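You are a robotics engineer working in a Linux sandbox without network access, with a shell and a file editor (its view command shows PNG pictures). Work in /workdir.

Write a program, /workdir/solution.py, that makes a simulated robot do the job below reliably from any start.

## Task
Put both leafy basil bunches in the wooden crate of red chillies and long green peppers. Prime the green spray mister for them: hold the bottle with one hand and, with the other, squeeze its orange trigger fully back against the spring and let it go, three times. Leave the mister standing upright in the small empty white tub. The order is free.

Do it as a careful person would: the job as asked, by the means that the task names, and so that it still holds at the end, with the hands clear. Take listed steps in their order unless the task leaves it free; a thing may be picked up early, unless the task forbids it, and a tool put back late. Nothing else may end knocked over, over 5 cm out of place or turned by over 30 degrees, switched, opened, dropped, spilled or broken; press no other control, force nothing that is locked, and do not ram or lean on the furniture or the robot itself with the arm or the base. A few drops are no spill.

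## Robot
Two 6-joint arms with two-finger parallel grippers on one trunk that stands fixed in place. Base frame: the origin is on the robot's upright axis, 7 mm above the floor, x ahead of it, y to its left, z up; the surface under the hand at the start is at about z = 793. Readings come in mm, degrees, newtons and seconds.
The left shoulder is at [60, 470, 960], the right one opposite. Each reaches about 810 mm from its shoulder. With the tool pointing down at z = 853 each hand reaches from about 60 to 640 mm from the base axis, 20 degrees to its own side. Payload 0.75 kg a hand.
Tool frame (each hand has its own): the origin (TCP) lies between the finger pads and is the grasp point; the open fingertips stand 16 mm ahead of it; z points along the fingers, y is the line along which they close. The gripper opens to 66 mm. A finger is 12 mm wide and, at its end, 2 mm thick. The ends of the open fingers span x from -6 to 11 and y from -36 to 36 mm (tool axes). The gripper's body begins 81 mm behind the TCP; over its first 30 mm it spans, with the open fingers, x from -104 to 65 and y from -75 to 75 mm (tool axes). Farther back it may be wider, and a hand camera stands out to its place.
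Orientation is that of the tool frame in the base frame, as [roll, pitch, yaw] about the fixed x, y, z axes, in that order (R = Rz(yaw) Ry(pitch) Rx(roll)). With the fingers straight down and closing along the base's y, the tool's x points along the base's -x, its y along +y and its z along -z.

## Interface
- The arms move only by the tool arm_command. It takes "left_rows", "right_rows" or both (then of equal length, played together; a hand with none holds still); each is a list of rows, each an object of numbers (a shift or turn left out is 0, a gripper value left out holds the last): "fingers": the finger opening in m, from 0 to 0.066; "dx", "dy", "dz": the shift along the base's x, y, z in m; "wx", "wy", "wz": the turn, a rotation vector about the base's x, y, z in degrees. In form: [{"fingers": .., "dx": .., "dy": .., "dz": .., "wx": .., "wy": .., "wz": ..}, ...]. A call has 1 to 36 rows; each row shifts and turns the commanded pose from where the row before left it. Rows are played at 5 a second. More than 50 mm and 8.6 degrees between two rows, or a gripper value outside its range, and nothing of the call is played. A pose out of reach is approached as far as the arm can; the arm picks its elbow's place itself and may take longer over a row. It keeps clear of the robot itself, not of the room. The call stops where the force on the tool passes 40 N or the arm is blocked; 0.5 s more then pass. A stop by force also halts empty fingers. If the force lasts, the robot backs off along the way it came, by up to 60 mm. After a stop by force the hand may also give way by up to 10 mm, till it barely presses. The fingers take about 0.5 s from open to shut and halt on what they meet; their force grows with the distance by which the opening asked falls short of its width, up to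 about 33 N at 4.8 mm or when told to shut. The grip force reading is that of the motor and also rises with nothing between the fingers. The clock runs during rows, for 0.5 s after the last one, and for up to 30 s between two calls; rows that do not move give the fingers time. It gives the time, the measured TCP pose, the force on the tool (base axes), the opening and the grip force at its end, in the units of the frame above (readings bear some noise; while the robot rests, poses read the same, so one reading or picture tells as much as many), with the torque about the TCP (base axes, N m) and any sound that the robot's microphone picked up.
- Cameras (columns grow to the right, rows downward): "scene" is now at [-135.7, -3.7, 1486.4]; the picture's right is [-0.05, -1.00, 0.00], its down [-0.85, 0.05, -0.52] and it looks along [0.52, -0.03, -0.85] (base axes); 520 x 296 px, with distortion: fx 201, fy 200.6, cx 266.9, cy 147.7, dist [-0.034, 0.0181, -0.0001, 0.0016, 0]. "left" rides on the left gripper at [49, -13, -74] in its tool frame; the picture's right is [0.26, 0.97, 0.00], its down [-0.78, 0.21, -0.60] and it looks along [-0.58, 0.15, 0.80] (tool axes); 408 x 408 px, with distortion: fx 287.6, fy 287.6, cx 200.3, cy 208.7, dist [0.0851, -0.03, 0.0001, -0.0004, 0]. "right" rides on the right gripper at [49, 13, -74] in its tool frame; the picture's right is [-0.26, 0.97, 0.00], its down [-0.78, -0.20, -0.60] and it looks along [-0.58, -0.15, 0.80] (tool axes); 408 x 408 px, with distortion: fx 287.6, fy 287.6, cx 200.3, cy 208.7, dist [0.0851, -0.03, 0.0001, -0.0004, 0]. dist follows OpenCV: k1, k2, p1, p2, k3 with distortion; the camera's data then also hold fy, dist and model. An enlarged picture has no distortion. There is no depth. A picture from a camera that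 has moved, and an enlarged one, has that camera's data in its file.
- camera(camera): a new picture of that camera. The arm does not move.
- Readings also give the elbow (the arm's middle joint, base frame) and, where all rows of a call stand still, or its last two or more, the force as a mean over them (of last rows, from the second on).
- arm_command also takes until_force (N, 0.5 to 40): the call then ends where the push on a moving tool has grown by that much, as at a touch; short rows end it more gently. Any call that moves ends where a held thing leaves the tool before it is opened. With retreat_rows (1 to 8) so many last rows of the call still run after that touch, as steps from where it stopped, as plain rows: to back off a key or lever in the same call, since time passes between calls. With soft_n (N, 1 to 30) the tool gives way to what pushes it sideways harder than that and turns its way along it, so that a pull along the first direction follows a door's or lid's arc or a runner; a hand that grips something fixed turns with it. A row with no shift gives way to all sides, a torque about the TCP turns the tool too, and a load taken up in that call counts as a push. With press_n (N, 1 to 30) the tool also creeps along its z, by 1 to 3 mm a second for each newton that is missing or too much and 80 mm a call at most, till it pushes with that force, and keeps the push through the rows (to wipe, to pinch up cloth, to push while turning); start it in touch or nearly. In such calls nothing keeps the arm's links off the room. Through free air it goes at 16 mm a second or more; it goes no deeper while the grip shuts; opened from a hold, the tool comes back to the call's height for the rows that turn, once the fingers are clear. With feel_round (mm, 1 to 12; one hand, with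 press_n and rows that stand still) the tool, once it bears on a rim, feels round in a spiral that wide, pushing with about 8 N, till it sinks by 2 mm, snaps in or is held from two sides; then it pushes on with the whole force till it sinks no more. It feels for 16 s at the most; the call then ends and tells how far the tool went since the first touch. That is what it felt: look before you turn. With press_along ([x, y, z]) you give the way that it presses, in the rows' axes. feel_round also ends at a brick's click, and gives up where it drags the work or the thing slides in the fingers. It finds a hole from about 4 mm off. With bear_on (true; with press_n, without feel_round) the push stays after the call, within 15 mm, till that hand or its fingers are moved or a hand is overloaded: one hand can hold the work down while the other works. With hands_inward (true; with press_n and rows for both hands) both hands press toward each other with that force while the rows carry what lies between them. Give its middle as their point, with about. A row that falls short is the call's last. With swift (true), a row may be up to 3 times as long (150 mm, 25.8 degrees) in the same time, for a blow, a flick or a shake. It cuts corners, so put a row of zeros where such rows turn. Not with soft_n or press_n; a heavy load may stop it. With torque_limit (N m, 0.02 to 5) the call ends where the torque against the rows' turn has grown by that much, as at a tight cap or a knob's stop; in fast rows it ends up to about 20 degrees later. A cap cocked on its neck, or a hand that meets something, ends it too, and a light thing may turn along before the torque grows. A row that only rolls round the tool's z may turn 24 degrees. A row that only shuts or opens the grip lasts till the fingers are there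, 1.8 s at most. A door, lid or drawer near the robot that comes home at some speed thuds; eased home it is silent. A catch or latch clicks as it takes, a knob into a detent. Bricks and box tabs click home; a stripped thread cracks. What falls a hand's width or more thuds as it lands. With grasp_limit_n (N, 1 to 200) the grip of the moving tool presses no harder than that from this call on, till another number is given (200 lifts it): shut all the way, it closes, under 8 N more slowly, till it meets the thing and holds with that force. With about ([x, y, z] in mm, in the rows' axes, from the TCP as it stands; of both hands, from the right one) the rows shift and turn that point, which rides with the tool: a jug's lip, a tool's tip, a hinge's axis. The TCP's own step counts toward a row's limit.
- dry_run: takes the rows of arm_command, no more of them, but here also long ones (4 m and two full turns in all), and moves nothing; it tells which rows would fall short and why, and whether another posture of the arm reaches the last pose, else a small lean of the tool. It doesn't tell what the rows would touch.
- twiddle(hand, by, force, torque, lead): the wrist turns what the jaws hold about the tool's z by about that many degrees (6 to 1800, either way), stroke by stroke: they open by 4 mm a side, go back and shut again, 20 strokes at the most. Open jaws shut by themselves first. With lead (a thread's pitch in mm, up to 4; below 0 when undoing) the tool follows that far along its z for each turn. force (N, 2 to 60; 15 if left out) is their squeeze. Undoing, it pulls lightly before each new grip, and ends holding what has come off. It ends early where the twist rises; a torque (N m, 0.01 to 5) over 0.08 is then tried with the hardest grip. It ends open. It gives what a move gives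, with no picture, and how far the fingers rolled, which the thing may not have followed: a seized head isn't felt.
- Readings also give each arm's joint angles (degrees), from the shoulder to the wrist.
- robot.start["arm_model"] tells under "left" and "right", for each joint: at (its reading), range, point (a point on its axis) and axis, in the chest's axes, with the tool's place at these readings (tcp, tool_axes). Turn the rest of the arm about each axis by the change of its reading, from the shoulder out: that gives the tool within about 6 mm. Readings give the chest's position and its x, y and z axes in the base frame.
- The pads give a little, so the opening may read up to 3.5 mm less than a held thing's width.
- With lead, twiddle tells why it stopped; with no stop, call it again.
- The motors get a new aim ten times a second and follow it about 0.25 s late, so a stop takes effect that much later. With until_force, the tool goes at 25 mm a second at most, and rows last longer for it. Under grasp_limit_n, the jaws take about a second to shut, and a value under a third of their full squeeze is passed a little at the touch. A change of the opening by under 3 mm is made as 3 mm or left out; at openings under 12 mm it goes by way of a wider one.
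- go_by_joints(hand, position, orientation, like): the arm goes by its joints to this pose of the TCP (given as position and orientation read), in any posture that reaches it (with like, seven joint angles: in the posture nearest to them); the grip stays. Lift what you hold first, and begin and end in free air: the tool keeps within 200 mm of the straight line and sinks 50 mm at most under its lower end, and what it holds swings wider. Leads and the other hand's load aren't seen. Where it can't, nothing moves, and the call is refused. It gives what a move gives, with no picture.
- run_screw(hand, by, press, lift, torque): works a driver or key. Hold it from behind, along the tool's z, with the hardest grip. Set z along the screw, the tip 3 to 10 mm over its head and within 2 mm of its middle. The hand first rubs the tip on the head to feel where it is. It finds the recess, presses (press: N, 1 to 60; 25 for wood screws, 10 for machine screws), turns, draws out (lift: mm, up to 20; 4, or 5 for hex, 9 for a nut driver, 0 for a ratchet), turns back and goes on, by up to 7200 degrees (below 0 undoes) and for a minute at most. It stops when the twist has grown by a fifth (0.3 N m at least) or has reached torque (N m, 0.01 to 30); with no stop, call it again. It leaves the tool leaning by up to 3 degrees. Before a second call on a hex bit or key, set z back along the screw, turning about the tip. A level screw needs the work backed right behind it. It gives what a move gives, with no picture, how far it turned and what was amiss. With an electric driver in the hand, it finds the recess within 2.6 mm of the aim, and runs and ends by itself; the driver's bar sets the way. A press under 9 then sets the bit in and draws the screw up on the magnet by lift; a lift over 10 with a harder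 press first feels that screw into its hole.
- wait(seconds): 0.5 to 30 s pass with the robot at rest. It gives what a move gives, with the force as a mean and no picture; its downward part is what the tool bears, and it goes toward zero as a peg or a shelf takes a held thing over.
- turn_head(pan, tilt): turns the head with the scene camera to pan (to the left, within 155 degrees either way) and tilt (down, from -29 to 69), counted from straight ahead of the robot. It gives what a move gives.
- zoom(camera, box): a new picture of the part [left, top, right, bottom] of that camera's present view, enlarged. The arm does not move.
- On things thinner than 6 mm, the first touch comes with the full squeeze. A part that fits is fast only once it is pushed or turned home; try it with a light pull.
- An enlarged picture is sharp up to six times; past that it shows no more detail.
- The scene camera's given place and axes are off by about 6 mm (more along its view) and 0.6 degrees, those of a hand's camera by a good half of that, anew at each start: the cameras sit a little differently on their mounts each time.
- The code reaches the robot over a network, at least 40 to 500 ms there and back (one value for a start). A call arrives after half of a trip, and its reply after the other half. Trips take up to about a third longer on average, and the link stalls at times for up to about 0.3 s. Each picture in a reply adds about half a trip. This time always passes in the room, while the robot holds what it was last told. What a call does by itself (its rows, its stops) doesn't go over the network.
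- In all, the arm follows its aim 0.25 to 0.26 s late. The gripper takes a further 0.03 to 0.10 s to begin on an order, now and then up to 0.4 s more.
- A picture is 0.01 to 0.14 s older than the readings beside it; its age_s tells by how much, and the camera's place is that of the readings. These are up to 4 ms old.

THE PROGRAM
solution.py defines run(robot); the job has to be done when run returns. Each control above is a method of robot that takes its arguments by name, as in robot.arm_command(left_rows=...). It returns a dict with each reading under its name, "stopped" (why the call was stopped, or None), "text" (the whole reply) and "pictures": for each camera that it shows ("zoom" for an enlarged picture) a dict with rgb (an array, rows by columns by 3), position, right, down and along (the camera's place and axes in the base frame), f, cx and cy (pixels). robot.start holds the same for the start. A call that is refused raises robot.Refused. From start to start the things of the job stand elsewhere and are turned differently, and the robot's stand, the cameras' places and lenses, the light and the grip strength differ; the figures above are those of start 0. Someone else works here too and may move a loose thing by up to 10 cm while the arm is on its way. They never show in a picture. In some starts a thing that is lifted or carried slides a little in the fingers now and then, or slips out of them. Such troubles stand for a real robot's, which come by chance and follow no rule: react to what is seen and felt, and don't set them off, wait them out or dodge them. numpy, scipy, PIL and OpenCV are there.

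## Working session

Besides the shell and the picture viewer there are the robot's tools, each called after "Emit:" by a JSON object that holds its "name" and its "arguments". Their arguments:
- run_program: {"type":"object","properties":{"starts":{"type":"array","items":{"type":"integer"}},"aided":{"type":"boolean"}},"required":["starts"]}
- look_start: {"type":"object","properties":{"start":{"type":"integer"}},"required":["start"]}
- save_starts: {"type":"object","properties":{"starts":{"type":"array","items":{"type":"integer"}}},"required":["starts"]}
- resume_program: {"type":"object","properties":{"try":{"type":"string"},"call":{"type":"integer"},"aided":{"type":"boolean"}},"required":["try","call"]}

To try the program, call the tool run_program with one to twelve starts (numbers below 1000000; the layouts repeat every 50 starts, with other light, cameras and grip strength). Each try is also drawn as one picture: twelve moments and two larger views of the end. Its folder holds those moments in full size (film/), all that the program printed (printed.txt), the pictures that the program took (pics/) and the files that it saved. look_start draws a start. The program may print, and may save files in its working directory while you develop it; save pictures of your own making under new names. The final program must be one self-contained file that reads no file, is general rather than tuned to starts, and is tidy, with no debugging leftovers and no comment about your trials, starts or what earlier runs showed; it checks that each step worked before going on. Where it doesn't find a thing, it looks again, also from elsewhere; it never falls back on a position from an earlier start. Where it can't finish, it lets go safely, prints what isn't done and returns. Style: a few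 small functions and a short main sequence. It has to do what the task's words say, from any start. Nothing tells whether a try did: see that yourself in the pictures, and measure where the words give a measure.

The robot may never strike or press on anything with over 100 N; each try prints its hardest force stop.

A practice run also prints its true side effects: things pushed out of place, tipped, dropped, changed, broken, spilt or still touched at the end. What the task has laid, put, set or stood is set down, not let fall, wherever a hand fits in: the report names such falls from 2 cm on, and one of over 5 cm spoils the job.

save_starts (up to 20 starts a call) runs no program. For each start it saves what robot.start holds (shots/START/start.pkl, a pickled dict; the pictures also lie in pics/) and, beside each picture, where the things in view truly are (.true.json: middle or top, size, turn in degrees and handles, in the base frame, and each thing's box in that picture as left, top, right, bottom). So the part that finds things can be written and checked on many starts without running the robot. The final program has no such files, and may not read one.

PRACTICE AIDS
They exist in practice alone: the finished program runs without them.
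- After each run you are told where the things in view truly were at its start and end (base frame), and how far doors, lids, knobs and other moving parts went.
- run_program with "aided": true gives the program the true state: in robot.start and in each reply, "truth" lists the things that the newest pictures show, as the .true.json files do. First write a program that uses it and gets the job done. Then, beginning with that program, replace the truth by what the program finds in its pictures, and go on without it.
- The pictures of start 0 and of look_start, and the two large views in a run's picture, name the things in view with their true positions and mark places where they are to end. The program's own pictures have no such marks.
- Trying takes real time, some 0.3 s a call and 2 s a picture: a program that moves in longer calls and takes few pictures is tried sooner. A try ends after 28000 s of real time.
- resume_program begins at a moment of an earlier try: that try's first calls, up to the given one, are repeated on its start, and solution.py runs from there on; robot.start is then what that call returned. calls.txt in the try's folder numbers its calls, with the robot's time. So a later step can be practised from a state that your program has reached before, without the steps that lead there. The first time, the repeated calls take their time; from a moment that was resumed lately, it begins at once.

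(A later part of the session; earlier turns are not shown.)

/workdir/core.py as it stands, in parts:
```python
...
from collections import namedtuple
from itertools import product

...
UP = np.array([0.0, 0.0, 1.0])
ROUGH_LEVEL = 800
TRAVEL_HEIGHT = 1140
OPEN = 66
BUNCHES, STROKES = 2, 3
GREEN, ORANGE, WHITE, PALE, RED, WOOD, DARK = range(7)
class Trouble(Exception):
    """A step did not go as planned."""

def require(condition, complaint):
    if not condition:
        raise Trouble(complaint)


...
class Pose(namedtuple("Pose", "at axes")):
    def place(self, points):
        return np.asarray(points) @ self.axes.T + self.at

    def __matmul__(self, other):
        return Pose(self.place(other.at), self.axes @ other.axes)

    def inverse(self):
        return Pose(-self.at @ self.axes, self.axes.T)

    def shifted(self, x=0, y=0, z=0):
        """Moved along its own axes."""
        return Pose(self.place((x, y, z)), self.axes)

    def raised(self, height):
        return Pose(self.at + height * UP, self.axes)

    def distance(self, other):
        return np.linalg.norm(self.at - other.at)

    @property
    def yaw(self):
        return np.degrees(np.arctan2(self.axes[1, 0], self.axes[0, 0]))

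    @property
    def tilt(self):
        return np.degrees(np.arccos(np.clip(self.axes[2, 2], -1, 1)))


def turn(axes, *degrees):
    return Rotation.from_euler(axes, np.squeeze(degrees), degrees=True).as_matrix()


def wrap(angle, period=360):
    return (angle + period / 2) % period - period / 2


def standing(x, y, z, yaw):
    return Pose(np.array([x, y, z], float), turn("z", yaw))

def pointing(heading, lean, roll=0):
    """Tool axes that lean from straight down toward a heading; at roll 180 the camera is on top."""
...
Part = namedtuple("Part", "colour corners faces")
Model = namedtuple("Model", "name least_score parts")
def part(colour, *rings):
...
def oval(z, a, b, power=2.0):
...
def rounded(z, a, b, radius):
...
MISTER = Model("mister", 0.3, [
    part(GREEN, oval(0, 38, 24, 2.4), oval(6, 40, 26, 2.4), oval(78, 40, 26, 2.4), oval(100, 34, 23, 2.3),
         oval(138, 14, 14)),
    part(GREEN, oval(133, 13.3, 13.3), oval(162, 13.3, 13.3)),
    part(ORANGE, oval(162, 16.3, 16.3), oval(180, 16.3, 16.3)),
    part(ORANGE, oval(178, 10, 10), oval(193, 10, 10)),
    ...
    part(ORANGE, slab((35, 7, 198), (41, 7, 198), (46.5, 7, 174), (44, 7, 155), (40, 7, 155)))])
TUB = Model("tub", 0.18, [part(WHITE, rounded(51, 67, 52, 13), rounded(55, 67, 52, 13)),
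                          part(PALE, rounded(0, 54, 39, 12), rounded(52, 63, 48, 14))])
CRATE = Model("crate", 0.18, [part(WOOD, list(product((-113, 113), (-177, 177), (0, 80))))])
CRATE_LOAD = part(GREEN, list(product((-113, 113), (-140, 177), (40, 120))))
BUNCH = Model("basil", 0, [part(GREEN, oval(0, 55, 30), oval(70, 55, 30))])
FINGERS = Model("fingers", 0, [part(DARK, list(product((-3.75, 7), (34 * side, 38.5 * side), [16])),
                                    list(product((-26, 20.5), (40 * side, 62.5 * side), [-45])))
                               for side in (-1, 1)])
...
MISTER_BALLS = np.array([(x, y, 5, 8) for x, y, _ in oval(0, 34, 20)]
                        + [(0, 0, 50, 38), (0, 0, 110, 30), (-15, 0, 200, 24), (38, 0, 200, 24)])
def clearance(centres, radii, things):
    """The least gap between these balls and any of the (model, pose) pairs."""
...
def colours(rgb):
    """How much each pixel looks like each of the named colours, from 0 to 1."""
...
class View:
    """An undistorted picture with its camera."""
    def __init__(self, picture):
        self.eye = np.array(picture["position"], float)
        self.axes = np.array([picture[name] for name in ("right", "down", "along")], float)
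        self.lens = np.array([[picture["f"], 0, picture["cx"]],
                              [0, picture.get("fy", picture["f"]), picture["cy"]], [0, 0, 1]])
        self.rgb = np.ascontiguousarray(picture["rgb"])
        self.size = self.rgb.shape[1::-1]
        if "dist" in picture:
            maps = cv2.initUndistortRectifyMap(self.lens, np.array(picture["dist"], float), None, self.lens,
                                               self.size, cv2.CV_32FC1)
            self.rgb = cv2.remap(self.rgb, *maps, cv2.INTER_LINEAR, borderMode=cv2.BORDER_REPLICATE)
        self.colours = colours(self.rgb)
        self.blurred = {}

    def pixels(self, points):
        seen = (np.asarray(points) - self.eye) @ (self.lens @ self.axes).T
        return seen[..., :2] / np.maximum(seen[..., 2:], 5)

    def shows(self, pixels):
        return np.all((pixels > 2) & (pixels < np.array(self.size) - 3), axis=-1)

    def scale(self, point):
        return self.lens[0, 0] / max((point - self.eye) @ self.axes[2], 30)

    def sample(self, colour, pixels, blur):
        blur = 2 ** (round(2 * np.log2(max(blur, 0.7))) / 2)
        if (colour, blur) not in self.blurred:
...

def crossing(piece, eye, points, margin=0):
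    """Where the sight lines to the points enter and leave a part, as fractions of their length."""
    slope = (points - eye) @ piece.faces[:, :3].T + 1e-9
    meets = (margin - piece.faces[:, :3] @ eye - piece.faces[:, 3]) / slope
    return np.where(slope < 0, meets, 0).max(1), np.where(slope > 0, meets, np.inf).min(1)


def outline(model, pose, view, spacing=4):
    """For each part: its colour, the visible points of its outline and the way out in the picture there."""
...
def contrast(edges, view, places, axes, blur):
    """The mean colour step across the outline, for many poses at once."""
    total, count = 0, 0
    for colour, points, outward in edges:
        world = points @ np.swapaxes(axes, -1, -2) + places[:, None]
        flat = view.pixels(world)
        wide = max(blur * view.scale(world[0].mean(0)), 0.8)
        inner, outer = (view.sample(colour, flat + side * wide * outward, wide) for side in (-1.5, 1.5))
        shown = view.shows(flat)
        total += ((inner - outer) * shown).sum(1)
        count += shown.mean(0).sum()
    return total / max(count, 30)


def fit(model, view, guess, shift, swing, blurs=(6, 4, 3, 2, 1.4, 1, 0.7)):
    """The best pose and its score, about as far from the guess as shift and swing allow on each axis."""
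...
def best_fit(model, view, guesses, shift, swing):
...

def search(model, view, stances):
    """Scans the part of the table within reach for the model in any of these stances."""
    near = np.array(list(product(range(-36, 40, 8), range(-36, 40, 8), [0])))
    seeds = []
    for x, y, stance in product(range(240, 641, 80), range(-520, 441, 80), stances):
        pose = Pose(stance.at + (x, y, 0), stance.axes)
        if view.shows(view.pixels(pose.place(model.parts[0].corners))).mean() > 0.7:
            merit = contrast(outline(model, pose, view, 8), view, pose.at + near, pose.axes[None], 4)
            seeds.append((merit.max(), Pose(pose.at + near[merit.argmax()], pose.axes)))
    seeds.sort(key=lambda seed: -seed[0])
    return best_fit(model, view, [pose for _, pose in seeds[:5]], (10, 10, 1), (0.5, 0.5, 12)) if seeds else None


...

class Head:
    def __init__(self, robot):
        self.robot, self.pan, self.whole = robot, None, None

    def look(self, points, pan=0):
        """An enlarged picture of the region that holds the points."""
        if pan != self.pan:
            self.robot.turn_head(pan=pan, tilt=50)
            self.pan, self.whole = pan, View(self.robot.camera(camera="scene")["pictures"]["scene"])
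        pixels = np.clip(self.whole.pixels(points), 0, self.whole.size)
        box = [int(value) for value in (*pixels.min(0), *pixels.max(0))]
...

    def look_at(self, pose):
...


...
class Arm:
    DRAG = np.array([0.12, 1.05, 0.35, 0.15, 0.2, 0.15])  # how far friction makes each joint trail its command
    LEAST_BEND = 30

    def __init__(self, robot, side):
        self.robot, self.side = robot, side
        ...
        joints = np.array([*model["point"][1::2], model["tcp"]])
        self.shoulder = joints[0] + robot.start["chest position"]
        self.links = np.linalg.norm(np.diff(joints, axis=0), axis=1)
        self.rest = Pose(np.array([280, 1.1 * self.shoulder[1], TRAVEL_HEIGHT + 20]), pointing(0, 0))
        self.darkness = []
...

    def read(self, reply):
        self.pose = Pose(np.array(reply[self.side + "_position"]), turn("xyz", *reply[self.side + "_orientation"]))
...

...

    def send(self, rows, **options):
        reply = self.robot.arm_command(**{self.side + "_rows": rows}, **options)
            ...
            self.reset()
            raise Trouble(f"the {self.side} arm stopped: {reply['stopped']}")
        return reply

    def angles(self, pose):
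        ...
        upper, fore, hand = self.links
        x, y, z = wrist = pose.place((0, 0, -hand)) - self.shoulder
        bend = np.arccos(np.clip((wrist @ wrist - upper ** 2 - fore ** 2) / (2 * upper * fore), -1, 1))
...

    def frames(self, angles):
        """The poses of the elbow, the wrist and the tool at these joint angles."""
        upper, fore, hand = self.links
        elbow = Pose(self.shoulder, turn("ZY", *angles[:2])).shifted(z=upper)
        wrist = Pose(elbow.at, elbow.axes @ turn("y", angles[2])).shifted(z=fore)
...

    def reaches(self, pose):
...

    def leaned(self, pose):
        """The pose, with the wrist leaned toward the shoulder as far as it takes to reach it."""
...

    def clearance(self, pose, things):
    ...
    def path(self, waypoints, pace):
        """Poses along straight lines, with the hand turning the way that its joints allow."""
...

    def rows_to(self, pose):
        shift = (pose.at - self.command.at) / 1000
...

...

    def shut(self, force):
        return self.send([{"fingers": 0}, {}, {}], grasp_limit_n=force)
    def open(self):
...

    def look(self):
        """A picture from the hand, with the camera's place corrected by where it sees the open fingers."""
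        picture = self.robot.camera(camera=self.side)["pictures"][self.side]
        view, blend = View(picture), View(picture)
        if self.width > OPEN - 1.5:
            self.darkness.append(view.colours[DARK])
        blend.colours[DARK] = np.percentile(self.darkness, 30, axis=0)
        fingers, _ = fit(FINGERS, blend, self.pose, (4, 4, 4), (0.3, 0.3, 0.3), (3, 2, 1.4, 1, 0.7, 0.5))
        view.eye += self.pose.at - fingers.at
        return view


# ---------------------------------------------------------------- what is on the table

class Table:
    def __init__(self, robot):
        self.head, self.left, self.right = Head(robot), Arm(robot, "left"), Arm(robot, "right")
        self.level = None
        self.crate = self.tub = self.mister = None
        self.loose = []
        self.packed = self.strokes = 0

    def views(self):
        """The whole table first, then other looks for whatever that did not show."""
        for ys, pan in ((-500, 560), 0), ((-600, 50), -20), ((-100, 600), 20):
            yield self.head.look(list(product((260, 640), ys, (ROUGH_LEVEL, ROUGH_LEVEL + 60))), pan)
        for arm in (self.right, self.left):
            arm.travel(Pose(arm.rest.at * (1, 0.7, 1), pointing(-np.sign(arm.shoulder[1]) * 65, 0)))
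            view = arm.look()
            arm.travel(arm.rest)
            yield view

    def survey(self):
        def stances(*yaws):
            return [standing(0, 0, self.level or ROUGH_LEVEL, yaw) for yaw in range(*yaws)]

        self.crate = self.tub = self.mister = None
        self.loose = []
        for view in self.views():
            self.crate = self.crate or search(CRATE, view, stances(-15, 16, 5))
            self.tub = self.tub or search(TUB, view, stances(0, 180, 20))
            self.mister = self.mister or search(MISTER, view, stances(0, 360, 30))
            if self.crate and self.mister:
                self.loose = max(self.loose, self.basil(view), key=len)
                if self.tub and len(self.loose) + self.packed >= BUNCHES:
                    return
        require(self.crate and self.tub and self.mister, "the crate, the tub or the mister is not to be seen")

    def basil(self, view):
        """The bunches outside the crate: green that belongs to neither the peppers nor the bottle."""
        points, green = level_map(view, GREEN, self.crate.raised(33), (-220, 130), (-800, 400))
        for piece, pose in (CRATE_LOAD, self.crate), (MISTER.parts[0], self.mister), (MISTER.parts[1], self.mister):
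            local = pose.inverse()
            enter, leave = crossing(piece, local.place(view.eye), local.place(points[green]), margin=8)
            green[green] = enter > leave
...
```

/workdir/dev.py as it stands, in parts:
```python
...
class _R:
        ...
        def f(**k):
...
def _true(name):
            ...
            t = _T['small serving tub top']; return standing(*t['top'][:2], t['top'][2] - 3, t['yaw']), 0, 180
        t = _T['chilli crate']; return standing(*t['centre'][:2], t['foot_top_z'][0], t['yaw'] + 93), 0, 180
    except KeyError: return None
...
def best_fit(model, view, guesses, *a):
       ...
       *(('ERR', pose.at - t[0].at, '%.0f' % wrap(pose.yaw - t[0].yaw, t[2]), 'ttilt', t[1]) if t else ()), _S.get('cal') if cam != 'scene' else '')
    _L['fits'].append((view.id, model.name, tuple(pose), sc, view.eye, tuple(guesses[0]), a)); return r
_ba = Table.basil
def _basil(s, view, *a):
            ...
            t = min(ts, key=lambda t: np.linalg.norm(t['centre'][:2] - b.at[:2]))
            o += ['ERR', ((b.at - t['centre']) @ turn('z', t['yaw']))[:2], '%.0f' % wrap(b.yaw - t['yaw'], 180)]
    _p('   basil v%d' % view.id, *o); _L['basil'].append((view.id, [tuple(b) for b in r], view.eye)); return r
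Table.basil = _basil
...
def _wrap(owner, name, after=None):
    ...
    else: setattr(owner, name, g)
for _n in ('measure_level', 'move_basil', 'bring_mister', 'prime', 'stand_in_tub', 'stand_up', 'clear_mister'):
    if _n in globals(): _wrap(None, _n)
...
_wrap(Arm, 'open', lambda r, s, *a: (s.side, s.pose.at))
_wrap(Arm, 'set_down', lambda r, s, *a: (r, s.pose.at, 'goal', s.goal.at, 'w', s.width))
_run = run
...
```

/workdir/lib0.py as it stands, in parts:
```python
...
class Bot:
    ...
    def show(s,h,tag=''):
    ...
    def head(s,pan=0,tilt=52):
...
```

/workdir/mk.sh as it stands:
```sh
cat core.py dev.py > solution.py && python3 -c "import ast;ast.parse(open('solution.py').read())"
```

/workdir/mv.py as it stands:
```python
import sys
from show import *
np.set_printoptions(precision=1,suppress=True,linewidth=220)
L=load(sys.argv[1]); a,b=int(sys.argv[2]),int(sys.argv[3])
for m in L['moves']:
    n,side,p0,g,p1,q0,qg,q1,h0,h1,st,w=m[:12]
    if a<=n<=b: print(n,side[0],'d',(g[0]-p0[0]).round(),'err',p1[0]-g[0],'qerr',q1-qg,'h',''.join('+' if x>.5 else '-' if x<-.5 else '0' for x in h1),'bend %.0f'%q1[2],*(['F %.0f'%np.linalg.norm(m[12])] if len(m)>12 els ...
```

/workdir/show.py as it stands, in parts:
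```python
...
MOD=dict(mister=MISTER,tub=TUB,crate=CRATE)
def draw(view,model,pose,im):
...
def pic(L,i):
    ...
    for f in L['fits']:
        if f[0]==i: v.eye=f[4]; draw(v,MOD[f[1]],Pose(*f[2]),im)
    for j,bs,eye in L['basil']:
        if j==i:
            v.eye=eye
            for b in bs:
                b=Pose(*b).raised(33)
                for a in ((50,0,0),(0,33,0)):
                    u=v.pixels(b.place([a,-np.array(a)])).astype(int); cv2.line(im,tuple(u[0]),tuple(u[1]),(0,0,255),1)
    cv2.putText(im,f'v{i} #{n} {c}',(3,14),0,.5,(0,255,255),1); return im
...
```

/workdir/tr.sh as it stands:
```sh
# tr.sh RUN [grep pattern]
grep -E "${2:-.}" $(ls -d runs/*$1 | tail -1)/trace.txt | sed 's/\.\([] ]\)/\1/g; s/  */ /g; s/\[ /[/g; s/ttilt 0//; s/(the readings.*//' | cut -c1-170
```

View /workdir/view/m.png

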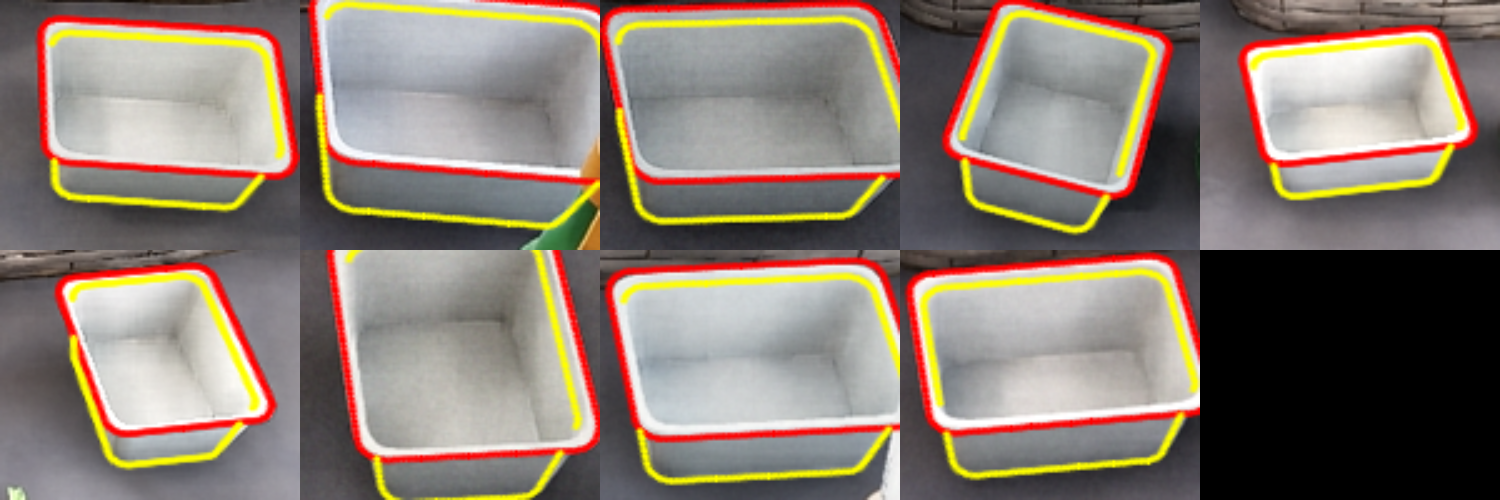

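```bash
cd /workdir && cp core.py core_v1.py
python3 - <<'E'
s=open('core.py').read()
def rep(a,b):
    global s
    assert s.count(a)==1,(s.count(a),a); s=s.replace(a,b)
def between(a,b,new):
    global s
    i=s.index(a); j=s.index(b,i) if b else len(s); s=s[:i]+new+s[j:]
rep("from itertools import product","from copy import copy\nfrom itertools import product")
between('TUB = Model','CRATE = Model','''TUB = Model("tub", 0.22, [part(WHITE, rounded(51, 69, 54, 13), rounded(55, 69, 54, 13)),
                          part(PALE, rounded(0, 55, 38, 12), rounded(45, 62, 45, 13))])
''')
rep('oval(0, 55, 30), oval(70, 55, 30))])','oval(0, 42, 20), oval(45, 42, 20), oval(62, 20, 8))])\nTOMATO = Model("tomato", 0.3, [part(RED, oval(0, 20, 20), oval(20, 40, 40), oval(45, 43, 43), oval(66, 28, 28))])')
rep('''    def raised(self, height):
        return Pose(self.at + height * UP, self.axes)
''','''    def moved(self, step):
        return Pose(self.at + step, self.axes)

    def raised(self, height):
        return self.moved(height * UP)

    def at_height(self, z):
        return self.raised(z - self.at[2])
''')
rep('''        self.blurred = {}
''','''        self.blurred = {}
        self.usable = np.pad(np.ones_like(self.rgb[3:-3, 3:-3, 0]), 3)

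    def without(self, parts, pose, margin):
        """The same view, blind where these parts are."""
        view = copy(self)
        view.usable = self.usable.copy()
        for piece in parts:
            corners = pose.place(piece.corners)
            ring = cv2.convexHull(self.pixels(corners).round().astype(np.int32))
            cv2.fillConvexPoly(view.usable, ring, 0)
            cv2.polylines(view.usable, [ring], True, 0, int(2 * margin * self.scale(corners.mean(0))) + 1)
        return view
''')
rep('''        return np.all((pixels > 2) & (pixels < np.array(self.size) - 3), axis=-1)
''','''        columns, rows = np.moveaxis(np.clip(pixels, 0, np.subtract(self.size, 1)).astype(int), -1, 0)
        return self.usable[rows, columns] > 0
''')
rep("def crossing(piece, eye, points, margin=0):","def crossing(piece, eye, points):")
rep("meets = (margin - piece.faces[:, :3] @ eye - piece.faces[:, 3]) / slope","meets = -(piece.faces[:, :3] @ eye + piece.faces[:, 3]) / slope")
rep("    return total / max(count, 30)\n","    return total / max(count, 0.4 * sum(len(points) for _, points, _ in edges))\n")
between('def search(','class Head','''def search(model, view, stances, farthest):
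    """Scans the table as far ahead as told for the model in any of these stances."""
    near = np.array(list(product(range(-36, 40, 8), range(-36, 40, 8), [0])))
    seeds = []
    for x, y, stance in product(np.arange(farthest - 40, 180, -80), range(-520, 441, 80), stances):
        pose = stance.moved((x, y, 0))
        merit = contrast(outline(model, pose, view, 8), view, pose.at + near, pose.axes[None], 4)
        seeds.append((merit.max(), pose.moved(near[merit.argmax()])))
    seeds.sort(key=lambda seed: -seed[0])
    return best_fit(model, view, [pose for _, pose in seeds[:6]], (10, 10, 1), (0.5, 0.5, 12))


def green_map(view, frame, xs, ys):
    """A 3 mm grid of points in the frame's plane, and which of them look green."""
    x, y = np.meshgrid(np.arange(*xs, 3), np.arange(*ys, 3))
    points = frame.place(np.dstack([x, y, 0 * x]))
    pixels = view.pixels(points)
    green = (view.sample(GREEN, pixels, 0.7) > 0.3) & view.shows(pixels)
    return points, cv2.morphologyEx(green.astype(np.uint8), cv2.MORPH_CLOSE, np.ones((3, 3))) > 0


def bunch_pose(patch):
    """The middle of a patch of points, heading toward its thin end."""
    spread = (patch - patch.mean(0))[:, :2]
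    along = np.linalg.eigh(spread.T @ spread)[1][:, 1]
    x, y = along if np.mean((spread @ along) ** 3) > 0 else -along
    return standing(*patch.mean(0), np.degrees(np.arctan2(y, x)))


def bunches(points, green):
    """Splits a green map into patches the size of a bunch."""
    found, unclaimed = [], green
    while len(found) < 6 and (density := cv2.GaussianBlur(unclaimed.astype(float), (0, 0), 5)).max() > 0.6:
        peak = points.reshape(-1, 3)[density.argmax()]
        found.append(bunch_pose(points[unclaimed & (np.linalg.norm(points - peak, axis=-1) < 42)]))
        for _ in range(6):
            reach = [np.linalg.norm(pose.inverse().place(points) / (85, 42, 1), axis=-1) for pose in found]
            patches = [points[green & (own < 1) & (own <= np.min(reach, axis=0))] for own in reach]
            found = [bunch_pose(patch) for patch in patches if len(patch)]
        unclaimed = unclaimed & (np.min(reach, axis=0) > 1) & (np.linalg.norm(points - peak, axis=-1) > 15)
    return found


''')
rep('''        self.shoulder = joints[0] + robot.start["chest position"]
''','''        self.shoulder = joints[0] + robot.start["chest position"]
        self.offset, self.skew = np.zeros(3), np.zeros(6)
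''')
between('    def read(self, reply):','    def send(','''    @property
    def pose(self):
        return self.frames(self.joints + self.skew)[2]

    def read(self, reply):
        axes = turn("xyz", *reply[self.side + "_orientation"])
        self.joints = self.angles(Pose(self.offset + reply[self.side + "_position"], axes))
        self.width = reply[self.side + "_grip_width"]

    def reset(self):
        self.command, self.heading = self.joints, np.zeros(6)

    def misreading(self, true):
        """The errors of the wrist's joints and of the shoulder's place that put the hand at its true pose."""
        wrist = self.frames(self.joints)[1]
        turned = Pose(wrist.at, true.axes).shifted(z=self.links[2])
        return np.append(wrap(self.angles(turned) - self.joints), true.at - turned.at)

''')
rep('''            raise Trouble(f"the {self.side} arm stopped: {reply['stopped']}")''','''            raise (Slip if "left the tool" in reply["stopped"] else Stop)(reply["stopped"])''')
rep('''def require(''','''class Stop(Trouble):
    """An arm stopped short; near full stretch, friction alone can do that."""


class Slip(Trouble):
    """A hand lost what it held."""


def require(''')
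rep("pose.place((0, 0, -hand)) - self.shoulder","pose.place((0, 0, -hand)) - self.shoulder - self.offset")
rep("Pose(self.shoulder, turn","Pose(self.shoulder + self.offset, turn")
between('    def rows_to(','    def shut(','''    def rows_to(self, command):
        start, end = self.frames(self.command)[2], self.frames(command)[2]
        shift = (end.at - start.at) / 1000
        spin = Rotation.from_matrix(end.axes @ start.axes.T).as_rotvec(degrees=True)
        count = int(max(np.linalg.norm(shift) / 0.045, np.linalg.norm(spin) / 8)) + 1
        self.command = command
        return [dict(zip(("dx", "dy", "dz", "wx", "wy", "wz"), (np.append(shift, spin) / count).tolist()))] * count

    def follow(self, *waypoints, pace=25, start=None):
        """Moves through the waypoints, with each joint's command leading by as much as friction holds it back."""
        start = start or self.pose
        angles = self.angles(start)
        rows = []
        for pose in self.path([start, *waypoints], pace):
            step = wrap(self.angles(pose) - angles)
            heading = np.clip(self.heading + step / 0.05, -1, 1)
            taut = self.command + (heading - self.heading) * self.DRAG
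            if abs(taut - self.command).max() > 1:
                rows += self.rows_to(taut)
            rows += self.rows_to(taut + step)
            angles, self.heading = angles + step, heading
        for first in range(0, len(rows), 36):
            self.send(rows[first:first + 36])

    def go(self, goal, pace=20, within=2):
        """Moves to the goal and corrects what is left; after one stop it tries again slowly."""
        for _ in range(4):
            try:
                self.follow(goal, pace=pace)
            except Stop:
                if pace == self.SLOWEST:
                    raise
                pace = self.SLOWEST
            if self.pose.distance(goal) < within:
                return
        require(self.pose.distance(goal) < within + 8, f"the {self.side} arm did not get to its place")

    def creep(self, goal, within=1.5):
        """Moves near things: in short stretches, each of which is checked."""
        for pose in list(self.path([self.pose, goal], 20))[:-1]:
            self.go(pose, pace=8, within=7)
        self.go(goal, pace=8, within=within)

    def travel(self, goal):
        """Goes up, across above everything on the table, and down."""
        ends = [self.leaned(end.at_height(max(TRAVEL_HEIGHT, end.at[2]))) for end in (self.pose, goal)]
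        self.follow(*ends, pace=30)
        self.go(goal, within=10)

    def set_down(self, height):
        """Lowers the load from about this height, until the hand no longer follows its command."""
        self.go(self.pose.raised(min(14 - height, -4)), pace=8, within=5)
        aim = self.pose
        for _ in range(20):
            self.follow(aim.raised(-3), start=aim)
            aim = aim.raised(-3)
            if self.pose.at[2] - aim.at[2] > 6:
                return

''')
between('    def look(self):','# ---------------------------------------------------------------- what is on','''    def look(self):
        """A picture from the open hand, with the camera's place corrected by where it sees the fingers."""
        picture = self.robot.camera(camera=self.side)["pictures"][self.side]
        view, blend = View(picture), View(picture)
        self.darkness.append(view.colours[DARK])
        blend.colours[DARK] = np.percentile(self.darkness, 30, axis=0)
        as_read = self.frames(self.joints)[2].moved(-self.offset)
        fingers, _ = fit(FINGERS, blend, as_read, (4, 4, 4), (0.3, 0.3, 0.3), (3, 2, 1.4, 1, 0.7, 0.5))
        correction = self.pose @ Pose(fingers.at, as_read.axes).inverse()
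        view.eye, view.axes = correction.place(view.eye), view.axes @ correction.axes.T
        return view.without(FINGERS.parts, self.pose, 1)

    def withdraw(self):
        """Opens the hand, backs it out and takes it out of the head camera's way."""
        if self.width < OPEN - 2:
            self.open()
        if self.pose.at[2] < TRAVEL_HEIGHT - 90:
            self.creep(self.leaned(self.pose.shifted(z=-60)), within=7)
        if self.pose.distance(self.rest) > 50:
            self.travel(self.rest)


''')
between('class Table:',None,'''class Table:
    """The robot's parts, where the things were last seen, and how far the job has got."""

    def __init__(self, robot):
        self.head, self.left, self.right = Head(robot), Arm(robot, "left"), Arm(robot, "right")
        self.level, self.calibrated = ROUGH_LEVEL, False
        self.crate = self.tub = self.mister = self.tomato = None
        self.loose, self.covers = [], []
        self.packed = self.strokes = 0

    def views(self):
        """The whole table first, then other looks for whatever that did not show."""
        for ys, pan in ((-520, 560), 0), ((-650, 50), -20), ((-100, 600), 20):
            yield self.head.look(list(product((260, 640), ys, (self.level, self.level + 60))), pan)
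        for arm in (self.right, self.left):
            arm.travel(lookout(arm, np.array([400, arm.shoulder[1] / 4, self.level]), 0))
            view = arm.look()
            arm.withdraw()
            yield view

    def find(self, model, view, last, yaws):
        """The model where it was last seen, or else anywhere in the crate's row."""
        again = last and best_fit(model, view, [last.at_height(self.level)], (6, 6, 1), (0.5, 0.5, 3))
        if again and again.distance(last) < 5 and abs(wrap(again.yaw - last.yaw)) < 3:
            return again
        farthest = self.crate.at[0] + 160 if self.crate else 600
        return search(model, view, [standing(0, 0, self.level, yaw) for yaw in yaws], farthest)

    def survey(self):
        last = copy(self)
        self.crate = self.tub = self.mister = self.tomato = cover = None
        self.loose = []
        for view in self.views():
            self.crate = self.crate or self.find(CRATE, view, last.crate, range(-15, 16, 5))
            self.mister = self.mister or self.find(MISTER, view, last.mister, range(0, 360, 30))
            if not (self.crate and self.mister):
                continue
            rest = self.beside_crate_and_mister(view, 4)
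            self.tub = self.tub or self.find(TUB, rest, last.tub, range(0, 180, 20))
            self.tomato = self.tomato or self.find(TOMATO, rest, last.tomato, [0])
            self.loose = max(self.loose, self.basil(view), key=len)
            if cover is None:
                cover = self.count_packed()
            if self.tub and len(self.loose) + self.packed >= BUNCHES:
                return
        require(self.crate and self.tub and self.mister, "the crate, the tub or the mister is not to be seen")

    def beside_crate_and_mister(self, view, margin):
        return view.without([CRATE_LOAD], self.crate, margin).without(MISTER.parts, self.mister, margin)

    def basil(self, view):
        """The bunches outside the crate: green that belongs to neither the peppers nor the bottle."""
        green = green_map(self.beside_crate_and_mister(view, 8), self.crate.raised(33), (-220, 130), (-800, 400))
        return [bunch.raised(-33) for bunch in bunches(*green)]

    def count_packed(self):
        """Counts a bunch in when it has newly covered the chillies, whose back and front half are noted."""
        view = self.head.look_at(self.crate.shifted(y=-80))
        cover = [9 * green_map(view, self.crate.raised(80), xs, (-150, -50))[1].sum() for xs in ((0, 150), (-130, 0))]
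        if self.covers:
            self.packed += int(np.clip((sum(cover) - sum(self.covers[-1])) / 1000, -1, 1))
        self.covers.append(np.array(cover))
        return cover

    def things(self, but=None):
        known = [(CRATE, self.crate), (TUB, self.tub), (MISTER, self.mister), (TOMATO, self.tomato)]
        return [(model, pose) for model, pose in known + [(BUNCH, pose) for pose in self.loose]
                if pose and pose is not but]

    def mister_in_tub(self):
        return bool(self.mister and self.tub) and self.mister.distance(self.tub) < 25


def lookout(arm, target, aside):
    """A high pose on the arm's side of the target, from which the hand's camera faces it."""
    x, y, _ = target - arm.shoulder
    toward = standing(*arm.shoulder[:2], TRAVEL_HEIGHT - 30, np.degrees(np.arctan2(y, x)))
    at = toward.place((np.clip(np.hypot(x, y) - 170, 200, 500), aside, 0))
    x, y, z = target - at
    return arm.leaned(Pose(at, pointing(np.degrees(np.arctan2(y, x)), np.degrees(np.arctan2(np.hypot(x, y), -z)) - 30)))


def calibrate(table):
    """Finds how the arms' readings are off, and the table's height, from the hands' views of mister and tub."""
    tub = table.mister.inverse() @ table.tub
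    both = Model("both", 0.25, MISTER.parts + [part(piece.colour, tub.place(piece.corners)) for piece in TUB.parts])
    errors = {table.left: [], table.right: []}
    for arm in errors:
        for aside in (-130, 0, 130):
            arm.travel(lookout(arm, table.mister.place(tub.at / 3 + 100 * UP), aside))
            seen = sight(both, arm.look(), table.mister, 16, (3, 3, 3))
            errors[arm].append(arm.misreading(table.mister @ seen.inverse() @ arm.pose))
        arm.withdraw()
    heights = []
    for arm, found in errors.items():
        arm.skew, arm.offset = np.split(np.mean(found, axis=0), [6])
        heights.append(arm.pose.at[2] - arm.frames(arm.joints)[2].at[2] + arm.offset[2])
    ray = table.mister.at - table.head.whole.eye
    for arm in errors:
        arm.offset -= ray / ray[2] * np.mean(heights)
    table.level, table.calibrated = table.mister.at[2] - np.mean(heights), True


def sight(model, view, guess, shift, swing):
    """Where a view shows the model that is expected near the guess."""
    guesses = [guess] + [guess.moved(step) for step in shift * np.vstack([np.eye(3), -np.eye(3)])]
    pose = best_fit(model, view, guesses, shift * np.ones(3), swing)
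    require(pose, f"the {model.name} is not where it was")
    return pose


# ---------------------------------------------------------------- basil

def basil_grips(table, bunch):
    """Ways to take a bunch from above, each with a cost: leaning, lying askew and handing over count."""
    leans = [(0, 0), *product((8, 15), range(0, 360, 45))]
    for arm in (table.left, table.right):
        handover = 0 if crate_places(table, arm) else 30
        for flip, askew, (lean, heading) in product((0, 180), (0, 15, -15, 30, -30), leans):
            grip = Pose(bunch.raised(27).at, pointing(heading, lean, heading - bunch.yaw - flip - askew))
            yield lean + abs(askew) + handover, arm, bunch, grip


def plan_basil(table):
    """The handiest (arm, bunch, grip) that leaves room around the hand, or None."""
    best, least = None, np.inf
    options = [option for bunch in table.loose for option in basil_grips(table, bunch)]
    for cost, arm, bunch, grip in sorted(options, key=lambda option: option[0]):
        if cost < least and arm.reaches(grip):
            room = min(arm.clearance(pose, table.things(but=bunch)) for pose in [grip, *basil_lookouts(arm, grip)])
            cost += 3 * max(15 - room, 0) + arm.strain(grip)
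            if room > 2 and cost < least:
                best, least = (arm, bunch, grip), cost
    return best


def basil_lookouts(arm, grip):
    return [arm.leaned(grip.shifted(x=ahead, z=-back)) for ahead, back in ((40, 135), (25, 80))]


def crate_places(table, arm):
    """The poses within reach that lay a bunch on the freer half of the chillies."""
    back, front = table.covers[-1] - table.covers[0]
    spot = table.crate.place((-48 if back > front + 500 else 45, -78, 80))
    places = [arm.leaned(Pose(spot, pointing(table.crate.yaw + side, 0))) for side in (-90, 90)]
    return [place for place in places if arm.reaches(place) and place.tilt > 160]


def handover_place(table, bunch):
    """A free place on the front of the table, as near the middle between the arms as can be."""
    def cost(spot):
        return abs(spot.at[1]) + 10 * max(100 - clearance([spot.raised(40).at], 0, table.things(but=bunch)), 0)

    spot = min((table.crate.shifted(-65, y) for y in range(-260, -600, -15)), key=cost)
    return [Pose(spot.raised(28).at, pointing(heading, 0)) for heading in (0, 180)]


def take_bunch(table, arm, bunch, grip):
    """Grips the bunch after two closer looks; gives the way that its stems point, in the hand's axes."""
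    hold = bunch.inverse() @ grip
    for stage, move, tolerance in (0, arm.travel, 40), (1, arm.go, 20):
        move(basil_lookouts(arm, bunch @ hold)[stage])
        seen = min(table.basil(arm.look()), key=bunch.distance, default=None)
        require(seen and seen.distance(bunch) < tolerance, "the basil is not where it was")
        bunch = standing(*seen.at, bunch.yaw + wrap(seen.yaw - bunch.yaw, 180))
    arm.go((bunch @ hold).shifted(z=-60))
    arm.creep(bunch @ hold, within=4)
    arm.shut(8)
    require(arm.width > 15, "the hand missed the basil")
    return seen.axes[:, 0] @ arm.pose.axes


def move_basil(table):
    """Takes the handiest bunch to the crate, or to where the other hand can take it on."""
    plan = plan_basil(table)
    if plan is None:
        return clear_mister(table)
    arm, bunch, grip = plan
    stems = take_bunch(table, arm, bunch, grip)
    if places := crate_places(table, arm):
        place, height = max(places, key=lambda pose: pose.axes @ stems @ table.crate.axes[:, 1]), 122
    else:
        place, height = min(map(arm.leaned, handover_place(table, bunch)), key=lambda pose: abs(arm.angles(pose)[5])), 100
    arm.go(arm.leaned(arm.pose.at_height(table.level + height)), pace=12, within=6)
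    arm.go(arm.leaned(place.at_height(table.level + height)), pace=18, within=8)
    arm.follow(place, pace=8)
    require(arm.width > 5, "the basil slipped out")


# ---------------------------------------------------------------- mister

HEAD_GRIPS = [(lean + (180 - roll) / 15, Pose(199 * UP, pointing(side, lean, roll)).shifted(z=-8))
              for lean, roll, side in product((0, 15, 30, 45, 60, 70), (180, 0), (0, 180))]
BOTTLE_GRIP = Pose(np.array([-6.0, 0, 112]), pointing(0, 72, 180))


def trigger_grip(askew):
    """The hand from the side, between the collar's back and the trigger; askew, they pass more freely."""
    front = 47 * np.cos(np.radians(askew)) + 7 * np.sin(np.radians(askew))
    return Pose(standing(0, 0, 167, -askew).place(((front - 16) / 2, 0, 0)),
                pointing(-90 - askew, 70, 180)).shifted(z=-5)


def approach(arm, mister, grip, stand_offs):
    """Brings the open hand to a grip on the mister, looking again from each (back, up) on the way."""
    def stand_off(back, height):
        return arm.leaned((mister @ grip).shifted(x=height, z=-back))

    arm.travel(stand_off(*stand_offs[0]))
    mister = sight(MISTER, arm.look(), mister, 8, (1, 1, 4))
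    for back, height in stand_offs[1:]:
        arm.go(stand_off(back, height), pace=12, within=3)
        mister = sight(MISTER, arm.look(), mister, 4, (1, 1, 2))
    arm.creep(mister @ grip)
    return mister


def routes(table, goal):
    """Clear ways for the upright mister to the goal, each with a cost: height and turning count."""
    start = table.mister
    spin = wrap(goal.yaw - start.yaw)
    for turning in (spin, spin - np.copysign(360, spin)):
        for height, via in product((22, 85, 110), ((start.at + goal.at) / 2, (goal.at[0], *start.at[1:]))):
            line = np.vstack([np.linspace(start.at, via, 8, endpoint=False), np.linspace(via, goal.at, 9)])
            route = [standing(*at, start.yaw + yaw).raised(height) for at, yaw in zip(line, np.linspace(0, turning, 17))]
            room = [clearance(pose.place(MISTER_BALLS[:, :3]), MISTER_BALLS[:, 3], table.things(but=start))
                    for pose in route]
            if min(room) > np.clip(room[0] - 3, 3, 18):
                yield height + abs(turning) / 10, route
                break


def plan_carry(table, goals):
    """The cheapest (grip, route) that the right arm can follow to one of the (cost, pose) goals."""
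    arm, best, least = table.right, None, np.inf
    options = [(goal_cost + route_cost + grip_cost, grip, route) for goal_cost, goal in goals
               for route_cost, route in routes(table, goal) for grip_cost, grip in HEAD_GRIPS]
    for cost, grip, route in sorted(options, key=lambda option: option[0]):
        ends = [route[0].at_height(table.level), route[-1].at_height(table.level)]
        if cost < least and all(arm.reaches(pose @ grip) for pose in ends + route[::-1]):
            cost += max(arm.strain(pose @ grip) for pose in (route[0], route[-1]))
            if cost < least:
                best, least = (grip, route), cost
    require(best, "the mister cannot be carried there")
    return best


def see_held(table, grip):
    """Where the head camera sees the mister that hangs in the right hand, and its view."""
    expected = table.right.pose @ grip.inverse()
    view = table.head.look_at(expected.at_height(table.level))
    return sight(MISTER, view, expected, np.array([2, 6, 10]), (4, 4, 4)), view


def land_mister(table, grip, goal, tub=None):
    """Holds the mister upright over the goal, or over the tub as it now stands, and sets it down."""
    arm = table.right
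    for _ in range(3):
        held, view = see_held(table, grip)
        if tub:
            tub = sight(TUB, view.without(MISTER.parts, held, 3), tub, np.array([6, 6, 1]), (0.5, 0.5, 4))
            goal = Pose(tub.at, goal.axes)
        over = goal.at_height(held.at[2])
        if held.distance(over) < (4 if tub else 12) and held.tilt < 3:
            break
        arm.go(over @ held.inverse() @ arm.pose, pace=6)
    arm.set_down(held.at[2] - table.level)


def carry_mister(table, goals, tub=None):
    """Takes the mister by its head to one of the goals; if that fails on the way, it is put back."""
    arm = table.right
    grip, route = plan_carry(table, goals)
    approach(arm, table.mister, grip, [(105, 40), (55, 10)])
    arm.shut(200)
    require(18 < arm.width < 36, "the hand missed the mister's head")
    try:
        arm.go(arm.pose.raised(route[0].at[2] - table.level), pace=8, within=4)
        arm.follow(*(pose @ grip for pose in route[1:]), pace=16)
        land_mister(table, grip, route[-1], tub)
    except Trouble:
        if arm.width > 15:
            reached = np.argmin([arm.pose.distance(pose @ grip) for pose in route])
            arm.follow(*(pose @ grip for pose in route[reached::-1]), pace=8)
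            arm.set_down(route[0].at[2] - table.level)
        raise


def clear_mister(table):
    """Moves the mister along the table, away from the basil that it crowds."""
    require(min(map(table.mister.distance, table.loose)) < 200, "no hand gets at the basil")
    x, y, _ = table.crate.inverse().place(table.mister.at)
    spots = [table.crate.place((ahead, y - aside, 0)) for ahead in (x, -70) for aside in (130, 160)]
    carry_mister(table, [(0, Pose(spot, table.mister.axes)) for spot in spots])


def priming_places(table):
    """(Cost, pose) beside the crate, where both hands get at the mister with its nozzle to the left."""
    places = [standing(*table.crate.place((-75, y, 0)), 90) for y in range(-290, -600, -20)]
    return [(abs(place.at[1] + 90) / 3, place) for place in places
            if -200 < place.at[1] < -55 and clearance([place.raised(50).at], 0, table.things(but=table.mister)) > 45]


def bring_mister(table):
    carry_mister(table, priming_places(table))


def prime(table):
    """Holds the bottle with the right hand while the left one works the trigger."""
    left, right = table.left, table.right
    approach(right, table.mister, BOTTLE_GRIP, [(160, 85), (70, 0)])
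    right.shut(20)
    require(32 < right.width < 58, "the hand missed the bottle")
    mister = approach(left, table.mister, trigger_grip(40), [(135, 45), (75, 0), (40, 0)])
    left.creep(mister @ trigger_grip(15))
    for _ in range(STROKES - table.strokes):
        clicked = "click" in left.shut(200)["text"]
        left.open()
        require(clicked, "the trigger did not go fully back")
        table.strokes += 1
    left.creep(mister @ trigger_grip(40))


def stand_in_tub(table):
    goals = [(1.2 * abs(askew), standing(*table.tub.at, table.tub.yaw + flip + askew))
             for flip in (0, 180) for askew in (0, 12, -12, 24, -24)]
    carry_mister(table, goals, table.tub)


# ---------------------------------------------------------------- the job

def next_step(table):
    if not table.calibrated:
        return calibrate
    if table.loose:
        return move_basil
    if table.strokes < STROKES:
        ready = any(table.mister.distance(place) < 25 and abs(wrap(table.mister.yaw - place.yaw)) < 12
                    for _, place in priming_places(table))
        return prime if ready else bring_mister
    return None if table.mister_in_tub() else stand_in_tub


def run(robot):
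    table = Table(robot)
    troubles = 0
    while troubles < 4:
        try:
            table.left.withdraw()
            table.right.withdraw()
            table.survey()
            step = next_step(table)
            if step is None:
                return
            step(table)
        except Trouble as trouble:
            print(trouble)
            troubles += 1
''')
rep('''    LEAST_BEND = 30
''','''    LEAST_BEND = 30
    SLOWEST = 4
''')
rep('''    def leaned(self, pose):''','''    def strain(self, pose):
        """Grows as the arm straightens, where friction reads as a large force."""
        return max(50 - self.angles(pose)[2], 0)

    def leaned(self, pose):''')
open('core.py','w').write(s)
s=open('dev.py').read()
rep("'measure_level'","'calibrate'")
rep("        t = _T['chilli crate'];","        if name != 'crate': return _true('mister') if name == 'both' else None\n        t = _T['chilli crate'];")
rep("sc, view.eye, tuple(guesses[0]), a))","sc, (view.eye, view.axes), tuple(guesses[0]), a, [tuple(p) for p in model.parts]))")
rep("[tuple(b) for b in r], view.eye))","[tuple(b) for b in r], (view.eye, view.axes)))")
rep("_wrap(Arm, 'set_down', lambda r, s, *a: (r, s.pose.at, 'goal', s.goal.at, 'w', s.width))","""_wrap(Arm, 'set_down', lambda r, s, *a: (r, s.pose.at, 'w', s.width))
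_wrap(Arm, 'misreading', lambda r, s, *a: (s.side, np.round(r[3:], 1).tolist()))
_wrap(Table, 'count_packed', lambda r, s, *a: (s.covers[-1], s.packed, 'level %.0f' % s.level))
_wrap(None, 'plan_carry', lambda r, t, *a: ('lean %.0f' % (180 - r[0].tilt), 'q', t.right.angles(r[1][0] @ r[0]), t.right.angles(r[1][-1] @ r[0]), r[1][8].at, r[1][-1].at, '%.0f' % r[1][-1].yaw))""")
rep("'%.0f' % wrap(b.yaw - t['yaw'], 180)]","'%.0f' % wrap(b.yaw - t['yaw']), int(t['size'][0])]")
open('dev.py','w').write(s)
s=open('show.py').read()
rep("v.eye=f[4]; draw(v,MOD[f[1]],Pose(*f[2]),im)","v.eye,v.axes=f[4]; draw(v,Model('',0,[Part(*p) for p in f[7]]),Pose(*f[2]),im)")
rep("v.eye=eye\n","v.eye,v.axes=eye\n")
rep("cv2.line(im,tuple(u[0]),tuple(u[1]),(0,0,255),1)","cv2.line(im,tuple(u[0]),tuple(u[1]),(0,0,255),1); a[0] and cv2.circle(im,tuple(u[0]),4,(0,0,255),1)")
open('show.py','w').write(s)
E
sh mk.sh; python3 -c "import solution"
```

```text
(no output)
```

Emit:
{"name": "run_program", "arguments": {"starts": [26], "aided": true}}

```text
start 26: the program ran to its end; ended at 371 s after 212 calls; force stops 0; side effects: none; picture: runs/012_start26/film.png
truly, at the start (base frame, mm): basil bunch middle [282.0, -138.0, 831.0], turned 175.0 degrees; chilli crate middle [377.0, 122.0, 836.0], turned -93.0 degrees; basil bunch middle [305.0, -213.0, 823.0], turned -3.0 degrees; water mister middle [420.0, -404.0, 907.0], turned 166.0 degrees; water mister trigger middle [450.0, -411.0, 975.0], turned to -0.0 degrees (shut 0.0, open 20.0); small serving tub top [442.0, -283.0, 798.0], turned -93.0 degrees; orange tomato middle [560.0, 275.0, 904.0], turned -82.0 degrees; yellow plum tomato middle [658.0, 379.0, 925.0], turned 20.0 degrees; pickling cucumber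 middle [577.0, -311.0, 944.0], turned 91.0 degrees; small serving tub middle [442.0, -283.0, 822.0], turned -93.0 degrees; yellow plum tomato middle [688.0, 352.0, 945.0], turned 87.0 degrees; yellow plum tomato middle [652.0, 309.0, 923.0], turned -36.0 degrees; pickling cucumber middle [569.0, -282.0, 896.0], turned 87.0 degrees; long green pepper middle [384.0, 251.0, 831.0], turned -5.0 degrees; pickling cucumber middle [576.0, -311.0, 899.0], turned 118.0 degrees; yellow plum tomato middle [662.0, 375.0, 882.0], turned -1.0 degrees
truly, at the end (base frame, mm): basil bunch middle [348.0, 44.0, 879.0], turned 90.0 degrees; chilli crate middle [377.0, 122.0, 836.0], turned -93.0 degrees; basil bunch middle [452.0, 50.0, 863.0], turned 79.0 degrees; water mister middle [441.0, -276.0, 911.0], turned -91.0 degrees; water mister trigger middle [441.0, -245.0, 979.0], turned to -0.0 degrees (shut 0.0, open 20.0); small serving tub top [442.0, -283.0, 798.0], turned -93.0 degrees; pickling cucumber middle [591.0, -389.0, 924.0], turned -68.0 degrees; pickling cucumber middle [583.0, -399.0, 896.0], turned -84.0 degrees; pickling cucumber middle [577.0, -311.0, 944.0], turned 91.0 degrees; long green pepper middle [293.0, 213.0, 854.0], turned -102.0 degrees; pickling cucumber middle [608.0, -473.0, 891.0], turned -89.0 degrees; pickling cucumber middle [618.0, -380.0, 934.0], turned 111.0 degrees; long green pepper middle [385.0, 250.0, 831.0], turned -4.0 degrees; long green pepper middle [355.0, 263.0, 808.0], turned -12.0 degrees; long green pepper middle [302.0, 188.0, 862.0], turned -113.0 degrees; long green pepper middle [401.0, 273.0, 808.0], turned -19.0 degrees
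truly, parts that move: water mister trigger turns from 0 (shut) to 20 (open) degrees: -0 at the start, -0 to 20 on the way, -0 at the end
the basil is not where it was
the basil is not where it was
```

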